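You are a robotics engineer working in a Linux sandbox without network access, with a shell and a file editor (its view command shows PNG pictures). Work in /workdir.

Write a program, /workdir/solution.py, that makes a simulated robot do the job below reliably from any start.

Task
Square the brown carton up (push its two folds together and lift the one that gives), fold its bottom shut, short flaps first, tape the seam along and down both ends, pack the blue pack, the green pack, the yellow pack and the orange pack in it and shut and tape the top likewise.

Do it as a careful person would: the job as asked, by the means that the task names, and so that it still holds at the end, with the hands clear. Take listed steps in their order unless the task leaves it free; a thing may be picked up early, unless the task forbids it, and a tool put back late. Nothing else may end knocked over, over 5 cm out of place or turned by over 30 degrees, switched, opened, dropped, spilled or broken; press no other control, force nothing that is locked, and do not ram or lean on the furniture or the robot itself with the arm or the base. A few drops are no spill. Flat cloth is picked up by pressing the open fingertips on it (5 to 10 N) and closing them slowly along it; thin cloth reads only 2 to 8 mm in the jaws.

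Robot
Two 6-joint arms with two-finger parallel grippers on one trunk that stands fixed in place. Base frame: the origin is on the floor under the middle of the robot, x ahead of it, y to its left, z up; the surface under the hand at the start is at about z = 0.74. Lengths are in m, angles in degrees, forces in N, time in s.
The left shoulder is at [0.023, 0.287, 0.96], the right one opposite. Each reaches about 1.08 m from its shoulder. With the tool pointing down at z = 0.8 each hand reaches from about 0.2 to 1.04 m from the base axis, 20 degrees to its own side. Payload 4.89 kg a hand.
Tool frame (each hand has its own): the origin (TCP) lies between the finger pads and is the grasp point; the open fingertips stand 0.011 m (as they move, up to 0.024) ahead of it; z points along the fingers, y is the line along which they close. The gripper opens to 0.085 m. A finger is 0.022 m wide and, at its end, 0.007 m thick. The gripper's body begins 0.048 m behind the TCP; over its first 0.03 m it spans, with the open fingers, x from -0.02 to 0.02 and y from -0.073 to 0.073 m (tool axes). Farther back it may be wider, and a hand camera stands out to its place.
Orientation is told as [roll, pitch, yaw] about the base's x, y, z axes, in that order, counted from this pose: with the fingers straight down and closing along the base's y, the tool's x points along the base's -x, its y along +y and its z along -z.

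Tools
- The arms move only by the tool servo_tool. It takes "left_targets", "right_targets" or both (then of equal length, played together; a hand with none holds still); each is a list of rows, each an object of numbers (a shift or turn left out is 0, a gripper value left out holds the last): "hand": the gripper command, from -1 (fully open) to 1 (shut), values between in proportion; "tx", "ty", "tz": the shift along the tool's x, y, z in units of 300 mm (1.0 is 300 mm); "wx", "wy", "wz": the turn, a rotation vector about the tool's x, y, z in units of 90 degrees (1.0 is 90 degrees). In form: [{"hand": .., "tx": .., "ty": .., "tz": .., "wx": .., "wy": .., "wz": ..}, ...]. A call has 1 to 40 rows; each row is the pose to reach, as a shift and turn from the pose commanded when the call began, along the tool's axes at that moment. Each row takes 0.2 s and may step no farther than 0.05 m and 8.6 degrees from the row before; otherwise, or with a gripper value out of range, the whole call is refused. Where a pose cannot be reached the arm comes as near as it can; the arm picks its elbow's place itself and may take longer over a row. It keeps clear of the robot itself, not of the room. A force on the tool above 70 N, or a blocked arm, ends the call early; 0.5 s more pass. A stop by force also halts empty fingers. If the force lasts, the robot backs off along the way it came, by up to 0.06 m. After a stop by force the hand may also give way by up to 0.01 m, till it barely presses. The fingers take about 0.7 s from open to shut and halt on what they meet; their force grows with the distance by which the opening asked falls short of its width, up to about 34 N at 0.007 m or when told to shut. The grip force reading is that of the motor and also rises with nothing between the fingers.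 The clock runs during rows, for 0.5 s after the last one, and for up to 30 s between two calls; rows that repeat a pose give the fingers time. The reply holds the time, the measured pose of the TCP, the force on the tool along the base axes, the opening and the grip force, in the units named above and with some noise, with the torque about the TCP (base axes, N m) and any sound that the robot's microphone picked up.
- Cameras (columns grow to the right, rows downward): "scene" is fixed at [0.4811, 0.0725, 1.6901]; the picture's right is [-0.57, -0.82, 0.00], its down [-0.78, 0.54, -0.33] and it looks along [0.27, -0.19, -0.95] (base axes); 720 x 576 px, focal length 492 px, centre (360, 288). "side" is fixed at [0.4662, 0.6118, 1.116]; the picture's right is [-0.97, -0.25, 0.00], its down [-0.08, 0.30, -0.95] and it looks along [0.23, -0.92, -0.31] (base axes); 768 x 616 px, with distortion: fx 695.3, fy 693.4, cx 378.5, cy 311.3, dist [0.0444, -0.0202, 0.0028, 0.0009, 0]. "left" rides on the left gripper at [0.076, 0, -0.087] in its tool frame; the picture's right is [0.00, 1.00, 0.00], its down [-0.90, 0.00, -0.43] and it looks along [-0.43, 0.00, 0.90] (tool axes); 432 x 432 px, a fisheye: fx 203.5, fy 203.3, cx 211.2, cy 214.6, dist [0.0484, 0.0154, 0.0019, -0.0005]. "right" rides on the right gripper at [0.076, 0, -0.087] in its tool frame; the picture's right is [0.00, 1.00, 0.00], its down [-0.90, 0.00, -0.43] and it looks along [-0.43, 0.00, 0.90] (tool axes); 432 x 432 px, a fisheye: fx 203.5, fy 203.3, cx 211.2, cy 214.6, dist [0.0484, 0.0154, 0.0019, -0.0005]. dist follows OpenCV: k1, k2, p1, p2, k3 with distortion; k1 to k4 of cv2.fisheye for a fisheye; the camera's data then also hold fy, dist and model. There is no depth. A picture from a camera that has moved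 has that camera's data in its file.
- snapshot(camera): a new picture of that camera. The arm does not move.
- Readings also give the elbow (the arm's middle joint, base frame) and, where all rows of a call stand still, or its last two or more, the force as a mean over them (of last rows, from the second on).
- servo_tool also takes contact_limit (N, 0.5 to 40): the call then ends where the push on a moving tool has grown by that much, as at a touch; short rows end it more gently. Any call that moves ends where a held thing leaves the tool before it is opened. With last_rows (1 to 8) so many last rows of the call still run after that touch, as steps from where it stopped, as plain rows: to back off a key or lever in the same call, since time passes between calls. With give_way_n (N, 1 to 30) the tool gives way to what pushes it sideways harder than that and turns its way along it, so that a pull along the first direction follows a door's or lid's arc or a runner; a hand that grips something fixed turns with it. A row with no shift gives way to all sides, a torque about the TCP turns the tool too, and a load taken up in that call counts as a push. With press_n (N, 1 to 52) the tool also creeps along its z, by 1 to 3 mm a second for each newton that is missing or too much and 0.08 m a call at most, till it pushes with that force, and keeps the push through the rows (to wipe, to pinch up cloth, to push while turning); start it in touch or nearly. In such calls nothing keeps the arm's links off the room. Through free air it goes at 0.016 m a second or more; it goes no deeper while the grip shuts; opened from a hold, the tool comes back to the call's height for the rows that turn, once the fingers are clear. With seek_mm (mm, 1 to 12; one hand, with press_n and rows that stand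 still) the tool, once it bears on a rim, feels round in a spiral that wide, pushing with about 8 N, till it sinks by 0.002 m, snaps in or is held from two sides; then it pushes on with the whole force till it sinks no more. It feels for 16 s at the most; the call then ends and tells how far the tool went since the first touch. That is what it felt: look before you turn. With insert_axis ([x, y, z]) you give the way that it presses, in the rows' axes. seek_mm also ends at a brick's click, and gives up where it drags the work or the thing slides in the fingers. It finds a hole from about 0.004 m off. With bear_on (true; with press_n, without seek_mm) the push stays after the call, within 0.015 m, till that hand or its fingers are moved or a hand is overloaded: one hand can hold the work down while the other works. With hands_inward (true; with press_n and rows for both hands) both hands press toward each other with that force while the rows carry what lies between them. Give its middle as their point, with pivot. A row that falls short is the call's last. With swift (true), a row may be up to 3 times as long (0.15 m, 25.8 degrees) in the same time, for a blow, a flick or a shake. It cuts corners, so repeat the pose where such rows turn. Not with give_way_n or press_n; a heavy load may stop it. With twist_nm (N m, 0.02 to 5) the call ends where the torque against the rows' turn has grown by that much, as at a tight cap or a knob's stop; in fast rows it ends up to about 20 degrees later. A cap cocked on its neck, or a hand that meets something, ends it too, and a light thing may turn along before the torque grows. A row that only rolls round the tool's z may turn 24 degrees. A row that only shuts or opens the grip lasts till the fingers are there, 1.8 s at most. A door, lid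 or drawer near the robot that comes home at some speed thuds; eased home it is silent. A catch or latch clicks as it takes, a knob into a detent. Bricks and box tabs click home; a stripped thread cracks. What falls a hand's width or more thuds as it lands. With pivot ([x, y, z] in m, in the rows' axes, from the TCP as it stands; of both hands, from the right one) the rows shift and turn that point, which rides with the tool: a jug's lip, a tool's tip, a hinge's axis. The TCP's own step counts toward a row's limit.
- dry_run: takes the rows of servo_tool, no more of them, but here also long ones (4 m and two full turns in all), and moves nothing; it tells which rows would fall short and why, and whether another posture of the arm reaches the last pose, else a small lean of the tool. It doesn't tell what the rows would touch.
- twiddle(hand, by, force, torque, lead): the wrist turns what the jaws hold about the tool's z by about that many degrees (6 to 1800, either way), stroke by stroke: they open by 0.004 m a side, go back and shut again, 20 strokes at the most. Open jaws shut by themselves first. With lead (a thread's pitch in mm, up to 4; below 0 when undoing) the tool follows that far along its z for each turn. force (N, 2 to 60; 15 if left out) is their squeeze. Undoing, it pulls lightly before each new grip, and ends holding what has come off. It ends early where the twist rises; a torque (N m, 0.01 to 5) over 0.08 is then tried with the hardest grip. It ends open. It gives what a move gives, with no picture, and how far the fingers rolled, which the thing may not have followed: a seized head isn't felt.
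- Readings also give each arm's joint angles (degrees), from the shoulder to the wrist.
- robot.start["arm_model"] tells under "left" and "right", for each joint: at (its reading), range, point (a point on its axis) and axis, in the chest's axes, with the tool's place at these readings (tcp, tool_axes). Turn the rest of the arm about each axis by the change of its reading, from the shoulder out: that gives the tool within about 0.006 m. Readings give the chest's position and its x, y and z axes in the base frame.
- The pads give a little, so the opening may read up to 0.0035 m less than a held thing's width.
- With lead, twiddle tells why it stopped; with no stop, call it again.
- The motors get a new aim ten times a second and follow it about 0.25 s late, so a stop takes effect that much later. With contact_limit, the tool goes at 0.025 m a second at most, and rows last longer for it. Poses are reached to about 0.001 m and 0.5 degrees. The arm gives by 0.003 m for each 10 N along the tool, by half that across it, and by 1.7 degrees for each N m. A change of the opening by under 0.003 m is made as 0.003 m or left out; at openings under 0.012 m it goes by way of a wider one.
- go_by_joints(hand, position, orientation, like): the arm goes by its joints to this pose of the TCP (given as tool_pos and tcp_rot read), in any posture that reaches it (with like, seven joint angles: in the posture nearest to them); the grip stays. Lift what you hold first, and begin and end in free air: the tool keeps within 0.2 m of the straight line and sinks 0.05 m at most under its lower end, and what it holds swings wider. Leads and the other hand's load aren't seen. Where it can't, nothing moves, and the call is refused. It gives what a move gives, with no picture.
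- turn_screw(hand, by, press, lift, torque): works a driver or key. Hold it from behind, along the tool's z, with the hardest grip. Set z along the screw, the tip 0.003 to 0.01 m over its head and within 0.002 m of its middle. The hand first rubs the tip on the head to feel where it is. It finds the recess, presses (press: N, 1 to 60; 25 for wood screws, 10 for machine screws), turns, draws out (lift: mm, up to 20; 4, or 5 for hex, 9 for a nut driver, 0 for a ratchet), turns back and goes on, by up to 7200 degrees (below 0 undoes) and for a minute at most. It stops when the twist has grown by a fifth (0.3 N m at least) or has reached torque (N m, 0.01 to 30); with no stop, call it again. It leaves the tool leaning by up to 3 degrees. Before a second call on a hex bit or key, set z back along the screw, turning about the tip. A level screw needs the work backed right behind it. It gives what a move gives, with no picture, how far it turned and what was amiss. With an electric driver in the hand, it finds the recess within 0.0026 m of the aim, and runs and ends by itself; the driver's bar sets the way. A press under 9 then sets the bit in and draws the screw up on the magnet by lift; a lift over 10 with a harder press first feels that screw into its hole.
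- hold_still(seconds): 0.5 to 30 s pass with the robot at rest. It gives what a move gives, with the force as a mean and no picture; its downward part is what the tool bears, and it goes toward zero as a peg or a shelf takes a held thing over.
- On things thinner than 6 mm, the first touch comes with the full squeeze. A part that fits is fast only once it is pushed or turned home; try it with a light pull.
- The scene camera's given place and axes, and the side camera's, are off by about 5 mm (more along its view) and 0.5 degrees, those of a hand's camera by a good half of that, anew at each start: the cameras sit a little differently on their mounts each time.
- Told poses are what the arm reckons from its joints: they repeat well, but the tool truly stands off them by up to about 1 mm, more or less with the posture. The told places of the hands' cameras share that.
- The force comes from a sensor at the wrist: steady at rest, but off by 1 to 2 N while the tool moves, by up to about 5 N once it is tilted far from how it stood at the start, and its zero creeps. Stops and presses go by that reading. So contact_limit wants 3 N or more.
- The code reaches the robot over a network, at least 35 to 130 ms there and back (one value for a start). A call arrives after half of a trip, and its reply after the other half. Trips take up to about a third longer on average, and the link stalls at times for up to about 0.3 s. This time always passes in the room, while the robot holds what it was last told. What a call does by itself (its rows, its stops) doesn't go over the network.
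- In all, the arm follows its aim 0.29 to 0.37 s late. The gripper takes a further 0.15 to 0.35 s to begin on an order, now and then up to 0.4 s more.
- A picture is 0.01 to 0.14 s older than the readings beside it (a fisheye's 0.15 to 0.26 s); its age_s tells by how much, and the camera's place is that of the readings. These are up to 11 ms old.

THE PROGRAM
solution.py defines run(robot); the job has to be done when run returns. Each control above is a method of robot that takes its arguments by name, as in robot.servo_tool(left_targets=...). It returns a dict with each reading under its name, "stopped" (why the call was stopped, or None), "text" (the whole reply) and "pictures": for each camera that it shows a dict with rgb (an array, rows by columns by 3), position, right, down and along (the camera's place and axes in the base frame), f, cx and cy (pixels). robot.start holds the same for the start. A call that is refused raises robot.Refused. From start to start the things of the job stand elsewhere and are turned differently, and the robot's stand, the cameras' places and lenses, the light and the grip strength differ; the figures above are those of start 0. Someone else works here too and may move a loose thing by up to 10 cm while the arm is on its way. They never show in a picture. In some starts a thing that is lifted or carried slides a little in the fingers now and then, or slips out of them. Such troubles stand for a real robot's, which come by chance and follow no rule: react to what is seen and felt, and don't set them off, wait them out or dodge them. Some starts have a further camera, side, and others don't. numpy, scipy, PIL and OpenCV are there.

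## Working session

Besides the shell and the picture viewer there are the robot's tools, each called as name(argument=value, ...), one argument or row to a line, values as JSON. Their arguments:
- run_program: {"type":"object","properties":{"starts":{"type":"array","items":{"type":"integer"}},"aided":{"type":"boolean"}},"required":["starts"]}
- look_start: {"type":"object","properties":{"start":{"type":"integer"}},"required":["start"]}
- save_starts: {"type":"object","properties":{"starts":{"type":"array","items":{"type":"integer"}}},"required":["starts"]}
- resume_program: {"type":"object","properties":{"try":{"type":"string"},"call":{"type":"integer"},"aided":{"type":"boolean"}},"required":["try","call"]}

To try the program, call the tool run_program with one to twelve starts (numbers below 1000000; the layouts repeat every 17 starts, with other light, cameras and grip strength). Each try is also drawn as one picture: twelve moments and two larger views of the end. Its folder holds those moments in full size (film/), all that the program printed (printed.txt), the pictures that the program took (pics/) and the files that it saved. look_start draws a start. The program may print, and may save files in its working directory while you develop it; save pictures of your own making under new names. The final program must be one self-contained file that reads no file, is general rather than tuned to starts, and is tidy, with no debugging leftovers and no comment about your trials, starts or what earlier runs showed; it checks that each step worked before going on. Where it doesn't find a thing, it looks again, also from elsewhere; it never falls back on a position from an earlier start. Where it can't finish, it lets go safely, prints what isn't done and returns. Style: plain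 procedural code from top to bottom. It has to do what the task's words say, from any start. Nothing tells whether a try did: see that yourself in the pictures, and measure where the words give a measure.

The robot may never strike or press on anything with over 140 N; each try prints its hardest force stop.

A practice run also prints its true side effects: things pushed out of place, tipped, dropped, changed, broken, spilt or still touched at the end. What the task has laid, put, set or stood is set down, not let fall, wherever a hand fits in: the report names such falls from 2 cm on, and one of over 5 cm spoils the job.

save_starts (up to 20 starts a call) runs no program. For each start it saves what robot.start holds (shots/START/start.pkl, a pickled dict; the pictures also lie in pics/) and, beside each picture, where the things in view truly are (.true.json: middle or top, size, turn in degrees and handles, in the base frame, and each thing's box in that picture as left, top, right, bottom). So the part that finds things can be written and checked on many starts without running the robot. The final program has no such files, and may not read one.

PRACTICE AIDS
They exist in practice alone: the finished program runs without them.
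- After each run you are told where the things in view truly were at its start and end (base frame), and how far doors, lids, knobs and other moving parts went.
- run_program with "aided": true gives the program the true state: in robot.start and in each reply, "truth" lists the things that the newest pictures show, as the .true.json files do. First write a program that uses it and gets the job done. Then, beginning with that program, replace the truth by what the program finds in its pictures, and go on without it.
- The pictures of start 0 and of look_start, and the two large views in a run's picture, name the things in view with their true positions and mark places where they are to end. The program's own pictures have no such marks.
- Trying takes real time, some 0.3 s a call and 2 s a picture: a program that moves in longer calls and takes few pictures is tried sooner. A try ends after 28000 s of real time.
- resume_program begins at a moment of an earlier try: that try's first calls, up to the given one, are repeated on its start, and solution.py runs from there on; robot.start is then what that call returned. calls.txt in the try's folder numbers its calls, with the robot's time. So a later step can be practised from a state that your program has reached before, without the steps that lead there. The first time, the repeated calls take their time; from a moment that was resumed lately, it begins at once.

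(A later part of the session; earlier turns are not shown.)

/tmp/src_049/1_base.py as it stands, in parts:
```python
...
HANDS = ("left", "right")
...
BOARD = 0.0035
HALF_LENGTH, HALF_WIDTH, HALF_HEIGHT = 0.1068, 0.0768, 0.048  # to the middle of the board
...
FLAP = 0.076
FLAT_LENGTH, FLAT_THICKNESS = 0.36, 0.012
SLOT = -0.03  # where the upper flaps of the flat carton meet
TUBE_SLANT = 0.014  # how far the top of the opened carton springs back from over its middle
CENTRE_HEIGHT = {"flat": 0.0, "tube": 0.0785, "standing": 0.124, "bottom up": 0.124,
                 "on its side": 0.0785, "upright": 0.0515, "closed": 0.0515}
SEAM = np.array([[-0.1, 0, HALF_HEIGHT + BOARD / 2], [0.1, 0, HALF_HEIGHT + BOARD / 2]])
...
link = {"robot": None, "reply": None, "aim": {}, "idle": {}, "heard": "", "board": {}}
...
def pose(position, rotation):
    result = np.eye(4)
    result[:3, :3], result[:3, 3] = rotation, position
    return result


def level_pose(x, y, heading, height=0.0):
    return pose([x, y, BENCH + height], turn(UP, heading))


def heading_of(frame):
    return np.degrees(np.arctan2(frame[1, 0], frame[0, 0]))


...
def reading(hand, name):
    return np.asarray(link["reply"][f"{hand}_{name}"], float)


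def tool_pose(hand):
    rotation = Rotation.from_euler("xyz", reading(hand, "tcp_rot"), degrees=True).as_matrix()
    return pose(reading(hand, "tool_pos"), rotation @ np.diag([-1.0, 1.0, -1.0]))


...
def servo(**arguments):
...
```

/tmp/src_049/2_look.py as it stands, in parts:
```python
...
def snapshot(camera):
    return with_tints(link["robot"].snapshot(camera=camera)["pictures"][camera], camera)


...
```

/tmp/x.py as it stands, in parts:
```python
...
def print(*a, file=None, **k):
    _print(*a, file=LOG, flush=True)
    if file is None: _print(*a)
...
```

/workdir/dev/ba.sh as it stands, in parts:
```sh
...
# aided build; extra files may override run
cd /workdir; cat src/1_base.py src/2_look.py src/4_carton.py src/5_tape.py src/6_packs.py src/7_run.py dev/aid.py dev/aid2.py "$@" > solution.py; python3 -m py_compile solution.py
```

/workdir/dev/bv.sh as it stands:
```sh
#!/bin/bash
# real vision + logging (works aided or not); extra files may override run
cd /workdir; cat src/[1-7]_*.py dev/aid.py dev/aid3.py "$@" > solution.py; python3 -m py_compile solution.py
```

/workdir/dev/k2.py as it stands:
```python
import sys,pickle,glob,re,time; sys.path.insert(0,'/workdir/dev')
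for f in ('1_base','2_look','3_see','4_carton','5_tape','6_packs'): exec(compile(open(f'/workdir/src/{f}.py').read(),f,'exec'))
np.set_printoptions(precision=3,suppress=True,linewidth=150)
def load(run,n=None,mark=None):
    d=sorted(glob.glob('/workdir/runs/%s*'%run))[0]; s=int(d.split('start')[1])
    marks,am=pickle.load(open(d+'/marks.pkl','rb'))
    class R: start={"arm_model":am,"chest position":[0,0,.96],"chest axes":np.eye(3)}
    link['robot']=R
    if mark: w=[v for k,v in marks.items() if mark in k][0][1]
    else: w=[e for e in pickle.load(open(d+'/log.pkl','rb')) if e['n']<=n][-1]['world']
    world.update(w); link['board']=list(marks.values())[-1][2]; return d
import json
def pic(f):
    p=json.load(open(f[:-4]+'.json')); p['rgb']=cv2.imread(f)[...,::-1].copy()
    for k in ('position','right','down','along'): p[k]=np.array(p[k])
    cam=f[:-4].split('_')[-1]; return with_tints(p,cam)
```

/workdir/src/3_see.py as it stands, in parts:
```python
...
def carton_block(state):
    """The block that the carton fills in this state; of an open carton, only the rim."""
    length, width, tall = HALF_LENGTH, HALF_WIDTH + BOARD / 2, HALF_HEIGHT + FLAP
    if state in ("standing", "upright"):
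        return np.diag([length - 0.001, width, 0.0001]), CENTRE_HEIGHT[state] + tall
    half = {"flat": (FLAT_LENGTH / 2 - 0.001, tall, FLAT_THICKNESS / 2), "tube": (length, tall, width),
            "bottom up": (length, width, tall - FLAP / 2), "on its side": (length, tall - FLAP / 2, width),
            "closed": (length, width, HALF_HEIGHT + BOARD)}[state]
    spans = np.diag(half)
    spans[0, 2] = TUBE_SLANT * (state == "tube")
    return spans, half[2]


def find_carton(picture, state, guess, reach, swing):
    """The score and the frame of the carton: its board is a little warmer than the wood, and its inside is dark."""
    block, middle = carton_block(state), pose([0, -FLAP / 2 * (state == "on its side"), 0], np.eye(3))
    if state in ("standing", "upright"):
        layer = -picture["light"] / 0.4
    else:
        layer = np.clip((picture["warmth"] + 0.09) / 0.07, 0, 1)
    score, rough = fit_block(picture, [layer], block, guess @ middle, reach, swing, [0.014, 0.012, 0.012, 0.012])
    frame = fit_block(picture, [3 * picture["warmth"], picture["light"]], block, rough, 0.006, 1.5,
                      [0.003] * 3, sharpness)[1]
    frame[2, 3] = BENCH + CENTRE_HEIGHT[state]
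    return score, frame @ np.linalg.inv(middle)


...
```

run_program(
  starts=[120],
  aided=true,
)

```text
start 120: the program ran to its end; ended at 99 s after 44 calls; force stops 0; side effects: none; picture: runs/060_start120/film.png
truly, at the start (base frame, m): brown carton middle [0.769, -0.147, 0.742], turned -72.0 degrees; blue pack middle [0.76, 0.042, 0.757], turned -166.0 degrees; brown carton inside top [0.729, -0.16, 0.818], turned -72.0 degrees; green pack middle [0.863, 0.034, 0.755], turned 162.0 degrees; yellow pack middle [0.898, 0.149, 0.753], turned 161.0 degrees; orange pack middle [0.761, 0.16, 0.754], turned 49.0 degrees; brown carton front bottom flap middle [0.687, -0.174, 0.742], turned to 0.0 degrees (shut 90.0, open 0.0); brown carton left bottom flap middle [0.681, -0.144, 0.748], turned to 0.0 degrees (shut 90.0, open 0.0); brown carton back bottom flap middle [0.735, -0.316, 0.751], turned to 0.0 degrees (shut 90.0, open 0.0); brown carton right bottom flap middle [0.748, -0.343, 0.744], turned to -0.0 degrees (shut 90.0, open 0.0); brown carton left wall middle [0.76, -0.118, 0.748], turned to 2.0 degrees (shut 90.0, open 0.0); brown carton back wall middle [0.816, -0.289, 0.751], turned to 178.0 degrees (shut 90.0, open 0.0); brown carton right wall middle [0.826, -0.318, 0.744], turned to 2.0 degrees (shut 90.0, open 0.0); brown carton left top flap middle [0.838, -0.092, 0.748], turned to 0.0 degrees (shut 90.0, open 0.0); brown carton front top flap middle [0.851, -0.119, 0.742], turned to 0.0 degrees (shut 90.0, open 0.0); brown carton back top flap middle [0.898, -0.262, 0.751], turned to 0.0 degrees (shut 90.0, open 0.0)
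truly, at the end (base frame, m): brown carton middle [0.72, -0.232, 0.742], turned -87.0 degrees; blue pack middle [0.76, 0.042, 0.757], turned -166.0 degrees; brown carton inside top [0.678, -0.234, 0.818], turned -87.0 degrees; green pack middle [0.863, 0.034, 0.755], turned 162.0 degrees; yellow pack middle [0.898, 0.149, 0.753], turned 161.0 degrees; orange pack middle [0.761, 0.16, 0.754], turned 49.0 degrees; brown carton back wall middle [0.722, -0.262, 0.892], turned to 101.8 degrees (shut 90.0, open 0.0); brown carton back bottom flap middle [0.635, -0.266, 0.892], turned to 0.0 degrees (shut 90.0, open 0.0); brown carton back top flap middle [0.808, -0.258, 0.892], turned to 0.0 degrees (shut 90.0, open 0.0); brown carton right wall middle [0.726, -0.354, 0.817], turned to 78.2 degrees (shut 90.0, open 0.0); brown carton right bottom flap middle [0.643, -0.357, 0.817], turned to -0.0 degrees (shut 90.0, open 0.0); brown carton right top flap middle [0.808, -0.35, 0.817], turned to -0.0 degrees (shut 90.0, open 0.0); brown carton left wall middle [0.716, -0.14, 0.818], turned to 78.2 degrees (shut 90.0, open 0.0); brown carton left bottom flap middle [0.634, -0.144, 0.818], turned to 0.0 degrees (shut 90.0, open 0.0); brown carton left top flap middle [0.799, -0.137, 0.818], turned to 0.0 degrees (shut 90.0, open 0.0); brown carton front bottom flap middle [0.634, -0.236, 0.742], turned to 0.2 degrees (shut 90.0, open 0.0)
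truly, parts that move: brown carton front bottom flap turns from 90 (shut) to 0 (open) degrees: 0 at the start, 0 to 0.2 on the way, 0.2 at the end; brown carton left bottom flap turns from 90 (shut) to 0 (open) degrees: 0 at the start, 0 to 0 on the way, 0 at the end; brown carton back bottom flap turns from 90 (shut) to 0 (open) degrees: 0 at the start, 0 to 0 on the way, 0 at the end; brown carton right bottom flap turns from 90 (shut) to 0 (open) degrees: -0 at the start, -0 to -0 on the way, -0 at the end; brown carton left wall turns from 90 (shut) to 0 (open) degrees: 2 at the start, 2 to 135 on the way, 78.2 at the end; brown carton back wall turns from 90 (shut) to 0 (open) degrees: 178 at the start, 45 to 178 on the way, 101.8 at the end; brown carton right wall turns from 90 (shut) to 0 (open) degrees: 2 at the start, 2 to 135 on the way, 78.2 at the end; brown carton left top flap turns from 90 (shut) to 0 (open) degrees: 0 at the start, 0 to 0 on the way, 0 at the end
ok
```

```bash
cd /workdir; grep "push_folds\|>> .* carton" runs/060_start120/moves.txt | sed 's/square_up:[0-9]* run:[0-9]*//; s/come_down:[0-9]*//' | cut -c1-220; echo; grep -h "push_folds" runs/058_start115/moves.txt | sed 's/square_up:[0-9]* attempt:[0-9]*//' | cut -c1-200 | tail -9;  grep -h ">> .* carton flat" runs/058_start115/moves.txt | cut -c1-150
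```

```text
   >> 7 carton flat 0.67 [ 0.7893 -0.2175] -72.2 | moved -26.8 52.5 h17.8 | err -2.9 0.8 h-0.2 slots 1.00 {'right wall': 2.0}
   >> 9 carton flat 0.69 [ 0.7887 -0.219 ] -72.4 | moved -0.5 -1.5 h-0.2 | err -3.4 -0.7 h-0.4 slots 1.00 {'right wall': 2.0}
   >> 19 carton flat 0.69 [ 0.7883 -0.2162] -72.4 | moved -0.5 2.8 h0.0 | err -3.9 2.1 h-0.4 slots 1.00 {'right wall': 2.0}
   >> 33 carton flat 0.73 [ 0.7165 -0.2667] -87.7 | moved 5.5 -6.8 h2.3 | err -3.4 -1.9 h-0.7 slots 1.00 {'right wall': 2.0}
34 t70 grip:305 push_folds:896 square_up:930 | l [0.6817, -0.1258, 0.9203] F[-1.9, -0.6, -1.2] g0.0000 r [0.748, -0.2511, 1.0334] F[-0.8, -0.1, -0.2] g0.0497 
35 t73 travel:328  push_folds:897 | l [0.7006, -0.0643, 0.9202] F[-1.8, 0.0, -0.6] g0.0000 r [0.7249, -0.4701, 0.9199] F[0.1, -0.4, -0.3] g0.0497 
36 t75  push_folds:897 square_up:930 | l [0.7008, -0.0642, 0.7951] F[-2.0, -0.1, -0.4] g0.0000 r [0.7248, -0.4699, 0.7932] F[-1.1, -0.3, 0.1] g0.0497 
37 t77 push_folds:899 square_up:930 | l [0.7004, -0.0644, 0.7654] F[-1.3, -0.3, 0.1] g0.0000 r [0.725, -0.4699, 0.7622] F[0.5, -0.7, -0.4] g0.0497 
38 t80 push_folds:902 square_up:930 | l [0.7026, -0.0726, 0.7662] F[-3.0, 23.1, 3.9] g0.0000 r [0.7239, -0.4525, 0.7636] F[-0.7, -24.9, -0.7] g0.0499 
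39 t84 push_folds:905 square_up:930 | l [0.7044, -0.1298, 0.7674] F[-1.3, 4.9, -1.6] g0.0000 r [0.7206, -0.367, 0.9111] F[0.4, 0.0, 5.5] g0.0499 
40 t87 push_folds:907 square_up:930 | l [0.6945, 0.0881, 0.9874] F[-1.5, -0.1, -0.5] g0.0000 r [0.721, -0.367, 0.9105] F[0.7, 1.4, 2.9] g0.0497 
41 t92 push_folds:909 square_up:930 | l [0.694, 0.0879, 0.9879] F[-1.8, 0.1, -0.1] g0.0000 r [0.7166, -0.2425, 0.8604] F[-1.9, -5.7, 18.0] g0.0499 
42 t96 push_folds:912 square_up:930 | l [0.6944, 0.0878, 0.9876] F[-1.4, -0.2, -0.3] g0.0000 r [0.7205, -0.3557, 0.9121] F[0.3, 3.2, 0.0] g0.0497 
43 t97 push_folds:913 square_up:930 | l [0.6944, 0.088, 0.9876] F[-1.6, 0.4, -0.2] g0.0000 r [0.7205, -0.3559, 0.9416] F[-0.6, 3.2, -0.2] g0.0497 
44 t99 rise:340 push_folds:914 square_up:930 | l [0.6944, 0.088, 0.9876] F[-1.5, 0.3, -0.1] g0.0000 r [0.7204, -0.3556, 1.0198] F[-0.4, 3.4, 0.3] g0.0497 

42 t84 come_down:336 push_folds:897 square_up:930 | l [0.6078, 0.0296, 0.7952] F[0.4, -1.4, 0.6] g0.0000 r [0.6164, -0.3761, 0.7934] F[-0.2, -0.7, 0.9] g0.0503 
43 t85 push_folds:899  | l [0.6076, 0.0297, 0.766] F[1.2, -0.5, 0.7] g0.0000 r [0.6164, -0.3764, 0.7621] F[-0.3, -0.5, 0.5] g0.0503 
44 t88 push_folds:902  | l [0.6089, 0.0217, 0.766] F[0.0, 24.9, 4.0] g0.0000 r [0.6164, -0.359, 0.7629] F[-1.0, -27.7, 0.3] g0.0503 
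45 t93 push_folds:905  | l [0.6076, -0.0358, 0.7671] F[0.8, 5.7, -1.1] g0.0000 r [0.6158, -0.2734, 0.9122] F[-1.3, -4.6, 4.8] g0.0503 
46 t95 push_folds:907  | l [0.6076, 0.1817, 0.9878] F[0.2, -0.7, -0.6] g0.0000 r [0.616, -0.2728, 0.9107] F[-1.6, -3.3, 2.2] g0.0503 
47 t100 push_folds:909  | l [0.6073, 0.1815, 0.9883] F[0.1, -0.7, -0.5] g0.0000 r [0.6173, -0.1498, 0.8626] F[-2.8, -15.4, 24.9] g0.0503 
48 t104 push_folds:912  | l [0.6078, 0.1816, 0.9879] F[0.2, -1.0, -0.4] g0.0000 r [0.6162, -0.2616, 0.9121] F[-0.9, -1.8, -2.9] g0.0503 
49 t105 push_folds:913  | l [0.6079, 0.1817, 0.9879] F[0.3, -0.7, -0.4] g0.0000 r [0.6159, -0.2617, 0.9415] F[-1.1, -1.7, -3.2] g0.0503 
50 t106 rise:340 push_folds:914 square_up:930 | l [0.6078, 0.1816, 0.9879] F[0.3, -0.4, -0.4] g0.0000 r [0.6157, -0.2617, 1.0202] F[-1.1, -1.8, -2.9] g0.0503 
   >> 7 carton flat 0.64 [ 0.728  -0.1782] -89.9 | moved 4.0 91.8 h0.1 | err 2.0 1.8 h0.1 slots 1.00 {}
   >> 9 carton flat 0.69 [ 0.7275 -0.1782] -90.1 | moved -0.5 0.0 h-0.2 | err 1.5 1.8 h-0.1 slots 1.00 {}
   >> 23 carton flat 0.69 [ 0.7288 -0.1765] -90.3 | moved 1.2 1.8 h-0.2 | err 2.8 3.5 h-0.3 slots 1.00 {}
   >> 39 carton flat 0.70 [ 0.6152 -0.1732] -90.1 | moved -3.8 -3.3 h-0.1 | err 0.9 -0.3 h-1.1 slots 1.00 {}
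```

```bash
cd /workdir; cat > dev/x5.py <<'EOF'

def run(robot):
    link.update(robot=robot, reply=robot.start)
    servo(left_targets=[{"tx": 0.}], right_targets=[{"tx": 0.}])
    for h in HANDS: link["aim"][h] = tool_pose(h)
    print([(tool_pose(h)[:3, 3], reading(h, "wrist_force")) for h in HANDS])
    r = robot.snapshot(camera="side")
    for t in r["truth"]:
        if t["name"] in ("brown carton", "brown carton right wall", "brown carton left wall"): print(t["name"], t["centre"], t.get("yaw"), t.get("now"))
    robot.snapshot(camera="right"); robot.snapshot(camera="scene")
EOF
bash dev/bv.sh dev/x5.py; cat > /tmp/t.py <<'EOF'
exec(open('/workdir/dev/k2.py').read())
d='/workdir/runs/059_start120/pics/'
pic(d+'006_right.png'); p=pic(d+'046_right.png')
for g in ((.711,-.26,-90),(.705,-.25,-90),(.703,-.27,-90)):
    s,F=find_carton(p,'flat',level_pose(*g),.11,30); print(s,F[:2,3],heading_of(F))
EOF
python3 /tmp/t.py
```

```text
0.7217619953699903 [ 0.718 -0.256] -88.552835
0.7199998390764739 [ 0.718 -0.256] -88.552835
0.7170104149568953 [ 0.718 -0.256] -88.35549399999998
```

resume_program(
  try="059_start120",
  call=43,
  aided=true,
)

```text
start 120: the program ran to its end; ended at 92 s after 4 calls; force stops 0; side effects: none; picture: runs/061_start120/film.png
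truly, at the start (base frame, m): brown carton middle [0.769, -0.147, 0.742], turned -72.0 degrees; blue pack middle [0.76, 0.042, 0.757], turned -166.0 degrees; brown carton inside top [0.729, -0.16, 0.818], turned -72.0 degrees; green pack middle [0.863, 0.034, 0.755], turned 162.0 degrees; yellow pack middle [0.898, 0.149, 0.753], turned 161.0 degrees; orange pack middle [0.761, 0.16, 0.754], turned 49.0 degrees; brown carton front bottom flap middle [0.687, -0.174, 0.742], turned to 0.0 degrees (shut 90.0, open 0.0); brown carton left bottom flap middle [0.681, -0.144, 0.748], turned to 0.0 degrees (shut 90.0, open 0.0); brown carton back bottom flap middle [0.735, -0.316, 0.751], turned to 0.0 degrees (shut 90.0, open 0.0); brown carton right bottom flap middle [0.748, -0.343, 0.744], turned to -0.0 degrees (shut 90.0, open 0.0); brown carton left wall middle [0.76, -0.118, 0.748], turned to 2.0 degrees (shut 90.0, open 0.0); brown carton back wall middle [0.816, -0.289, 0.751], turned to 178.0 degrees (shut 90.0, open 0.0); brown carton right wall middle [0.826, -0.318, 0.744], turned to 2.0 degrees (shut 90.0, open 0.0); brown carton left top flap middle [0.838, -0.092, 0.748], turned to 0.0 degrees (shut 90.0, open 0.0); brown carton front top flap middle [0.851, -0.119, 0.742], turned to 0.0 degrees (shut 90.0, open 0.0); brown carton back top flap middle [0.898, -0.262, 0.751], turned to 0.0 degrees (shut 90.0, open 0.0)
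truly, at the end (base frame, m): brown carton middle [0.724, -0.188, 0.742], turned -89.0 degrees; blue pack middle [0.76, 0.042, 0.757], turned -166.0 degrees; brown carton inside top [0.682, -0.189, 0.818], turned -89.0 degrees; green pack middle [0.863, 0.034, 0.755], turned 162.0 degrees; yellow pack middle [0.898, 0.149, 0.753], turned 161.0 degrees; orange pack middle [0.761, 0.16, 0.754], turned 49.0 degrees; brown carton back wall middle [0.725, -0.316, 0.823], turned to 148.7 degrees (shut 90.0, open 0.0); brown carton back bottom flap middle [0.639, -0.317, 0.823], turned to 0.0 degrees (shut 90.0, open 0.0); brown carton right wall middle [0.726, -0.358, 0.781], turned to 31.3 degrees (shut 90.0, open 0.0); brown carton back top flap middle [0.812, -0.315, 0.823], turned to 0.0 degrees (shut 90.0, open 0.0); brown carton right bottom flap middle [0.643, -0.359, 0.781], turned to 0.0 degrees (shut 90.0, open 0.0); brown carton right top flap middle [0.808, -0.357, 0.781], turned to -0.0 degrees (shut 90.0, open 0.0); brown carton left wall middle [0.724, -0.146, 0.784], turned to 31.3 degrees (shut 90.0, open 0.0); brown carton front bottom flap middle [0.638, -0.189, 0.742], turned to 0.2 degrees (shut 90.0, open 0.0); brown carton front top flap middle [0.81, -0.187, 0.742], turned to 0.0 degrees (shut 90.0, open 0.0); brown carton left bottom flap middle [0.641, -0.147, 0.784], turned to 0.0 degrees (shut 90.0, open 0.0)
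truly, parts that move: brown carton front bottom flap turns from 90 (shut) to 0 (open) degrees: 0 at the start, 0 to 0.2 on the way, 0.2 at the end; brown carton left bottom flap turns from 90 (shut) to 0 (open) degrees: 0 at the start, 0 to 0 on the way, 0 at the end; brown carton back bottom flap turns from 90 (shut) to 0 (open) degrees: 0 at the start, 0 to 0 on the way, 0 at the end; brown carton right bottom flap turns from 90 (shut) to 0 (open) degrees: -0 at the start, -0 to -0 on the way, 0 at the end; brown carton left wall turns from 90 (shut) to 0 (open) degrees: 2 at the start, 2 to 90.4 on the way, 31.3 at the end; brown carton back wall turns from 90 (shut) to 0 (open) degrees: 178 at the start, 89.6 to 178 on the way, 148.7 at the end; brown carton right wall turns from 90 (shut) to 0 (open) degrees: 2 at the start, 2 to 90.4 on the way, 31.3 at the end; brown carton left top flap turns from 90 (shut) to 0 (open) degrees: 0 at the start, 0 to 0 on the way, 0 at the end
[(array([0.7021, 0.0996, 0.9873]), array([-1.4, -0.2, -0.6])), (array([ 0.7206, -0.3553,  0.9086]), array([ 0.3,  2.7, -0.5]))]
brown carton [0.724, -0.188, 0.742] -89.0 None
brown carton right wall [0.726, -0.358, 0.781] None 31.3
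brown carton left wall [0.724, -0.146, 0.784] None 31.3
```

```bash
cd /workdir; python3 - <<'EOF'
def sub(f,a,b):
    s=open(f).read(); assert s.count(a)==1,(f,a,s.count(a)); open(f,'w').write(s.replace(a,b))
sub('src/1_base.py','''TUBE_SLANT = 0.014  # how far the top of the opened carton springs back from over its middle
CENTRE_HEIGHT = {"flat": 0.0, "tube": 0.0785, "standing": 0.124, "bottom up": 0.124,
''','''SLANT = {"half open": 0.064, "tube": 0.014}  # how far the carton's top springs back from over its middle
CENTRE_HEIGHT = {"flat": 0.0, "half open": 0.0, "tube": 0.0785, "standing": 0.124, "bottom up": 0.124,
''')
sub('src/3_see.py','''    half = {"flat": (FLAT_LENGTH / 2 - 0.001, tall, FLAT_THICKNESS / 2), "tube": (length, tall, width),
            "bottom up": (length, width, tall - FLAP / 2), "on its side": (length, tall - FLAP / 2, width),
            "closed": (length, width, HALF_HEIGHT + BOARD)}[state]
    spans = np.diag(half)
    spans[0, 2] = TUBE_SLANT * (state == "tube")
''','''    half = {"flat": (FLAT_LENGTH / 2 - 0.001, tall, FLAT_THICKNESS / 2), "half open": (length, tall, 0.042),
            "tube": (length, tall, width), "bottom up": (length, width, tall - FLAP / 2),
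            "on its side": (length, tall - FLAP / 2, width), "closed": (length, width, HALF_HEIGHT + BOARD)}[state]
    spans = np.diag(half)
    spans[0, 2] = SLANT.get(state, 0.0)
''')
sub('src/3_see.py','''    block, middle = carton_block(state), pose([0, -FLAP / 2 * (state == "on its side"), 0], np.eye(3))
''','''    block = carton_block(state)
    middle = pose([-0.009 * (state == "half open"), -FLAP / 2 * (state == "on its side"), 0], np.eye(3))
''')
EOF
cat > /tmp/t.py <<'EOF'
exec(open('/workdir/dev/k2.py').read())
d='/workdir/runs/059_start120/pics/'
pic(d+'006_right.png')
for n in ('024','046','071','094','108','126','147','168','189','203','218'):
    p=pic(d+n+'_right.png'); o=[]
    for st in ('flat','half open','tube'):
        s,F=find_carton(p,st,level_pose(.718,-.256,-88.5),.18,30); o.append('%s %.2f %s %.1f'%(st,s,F[:2,3],heading_of(F)))
    print(n,' | '.join(o))
for r in ('058_start115','058_start112','058_start24','058_start109'):
    d=load(r,60); L=pickle.load(open(d+'/log.pkl','rb')); P=sorted(glob.glob(d+'/pics/*_right.png'))[1:]; E=[e for e in L if e['cam']=='right']
    for e,f in zip(E,P):
        if e['world']['state']=='tube' or e['n']<45 and 'carton' in e['where']+'search' and e['n']>25:
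            p=pic(f); o=[]
            for st in ('flat','half open','tube'):
                s,F=find_carton(p,st,e['world']['carton'],.18,30); o.append('%s %.2f %s %.1f'%(st,s,F[:2,3],heading_of(F)))
            print(r,e['n'],e['world']['state'],' | '.join(o))
EOF
python3 /tmp/t.py; python3 dev/show.py /tmp/a.png 0.8 3 runs/059_start120/pics/{046,071,094,108,126,218}_right.png
```

```text
024 flat 0.67 [ 0.788 -0.218] -72.2 | half open 0.48 [ 0.797 -0.193] -71.4 | tube 0.46 [ 0.816 -0.193] -71.5
046 flat 0.73 [ 0.718 -0.256] -88.4 | half open 0.44 [ 0.732 -0.237] -87.9 | tube 0.44 [ 0.747 -0.243] -88.0
071 flat 0.56 [ 0.703 -0.277] -92.1 | half open 0.65 [ 0.72  -0.259] -90.0 | tube 0.53 [ 0.744 -0.262] -93.1
094 flat 0.54 [ 0.71 -0.3 ] -92.3 | half open 0.64 [ 0.725 -0.283] -89.6 | tube 0.51 [ 0.741 -0.281] -92.1
108 flat 0.73 [ 0.725 -0.234] -88.1 | half open 0.48 [ 0.736 -0.22 ] -85.2 | tube 0.47 [ 0.752 -0.228] -87.4
126 flat 0.75 [ 0.713 -0.249] -89.7 | half open 0.45 [ 0.727 -0.231] -87.9 | tube 0.47 [ 0.744 -0.239] -89.6
147 flat 0.55 [ 0.697 -0.272] -92.8 | half open 0.68 [ 0.715 -0.253] -89.9 | tube 0.54 [ 0.741 -0.256] -93.9
168 flat 0.56 [ 0.702 -0.292] -94.1 | half open 0.67 [ 0.717 -0.275] -90.9 | tube 0.53 [ 0.735 -0.279] -93.9
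189 flat 0.55 [ 0.703 -0.313] -96.3 | half open 0.65 [ 0.72  -0.296] -93.5 | tube 0.55 [ 0.738 -0.298] -95.5
203 flat 0.73 [ 0.725 -0.234] -87.3 | half open 0.49 [ 0.735 -0.221] -84.8 | tube 0.46 [ 0.753 -0.227] -86.4
218 flat 0.76 [ 0.712 -0.249] -89.3 | half open 0.46 [ 0.727 -0.233] -88.8 | tube 0.47 [ 0.744 -0.239] -89.6
058_start115 52 tube flat 0.36 [ 0.581 -0.135] -91.5 | half open 0.37 [ 0.598 -0.133] -90.1 | tube 0.63 [ 0.617 -0.156] -90.1
058_start115 61 tube flat 0.39 [ 0.709 -0.073] -59.6 | half open 0.39 [ 0.716 -0.064] -59.5 | tube 0.36 [ 0.716 -0.039] -59.8
058_start112 78 tube flat 0.43 [ 0.733 -0.37 ] -89.2 | half open 0.40 [ 0.748 -0.364] -88.8 | tube 0.69 [ 0.767 -0.378] -88.2
058_start112 87 tube flat 0.32 [ 0.851 -0.242] -75.5 | half open 0.29 [ 0.864 -0.296] -74.7 | tube 0.28 [ 0.828 -0.095] -90.7
058_start24 54 tube flat 0.43 [ 0.732 -0.223] -89.2 | half open 0.42 [ 0.749 -0.218] -88.5 | tube 0.68 [ 0.768 -0.237] -88.7
058_start24 63 tube flat 0.27 [ 0.857 -0.192] -75.3 | half open 0.38 [ 0.867 -0.174] -70.9 | tube 0.33 [ 0.83  -0.011] -91.4
058_start109 48 tube flat 0.42 [ 0.734 -0.228] -87.8 | half open 0.41 [ 0.752 -0.222] -87.3 | tube 0.62 [ 0.771 -0.242] -87.8
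058_start109 57 tube flat 0.33 [ 0.871 -0.194] -73.9 | half open 0.38 [ 0.867 -0.181] -74.3 | tube 0.31 [ 0.848 -0.008] -92.5
```

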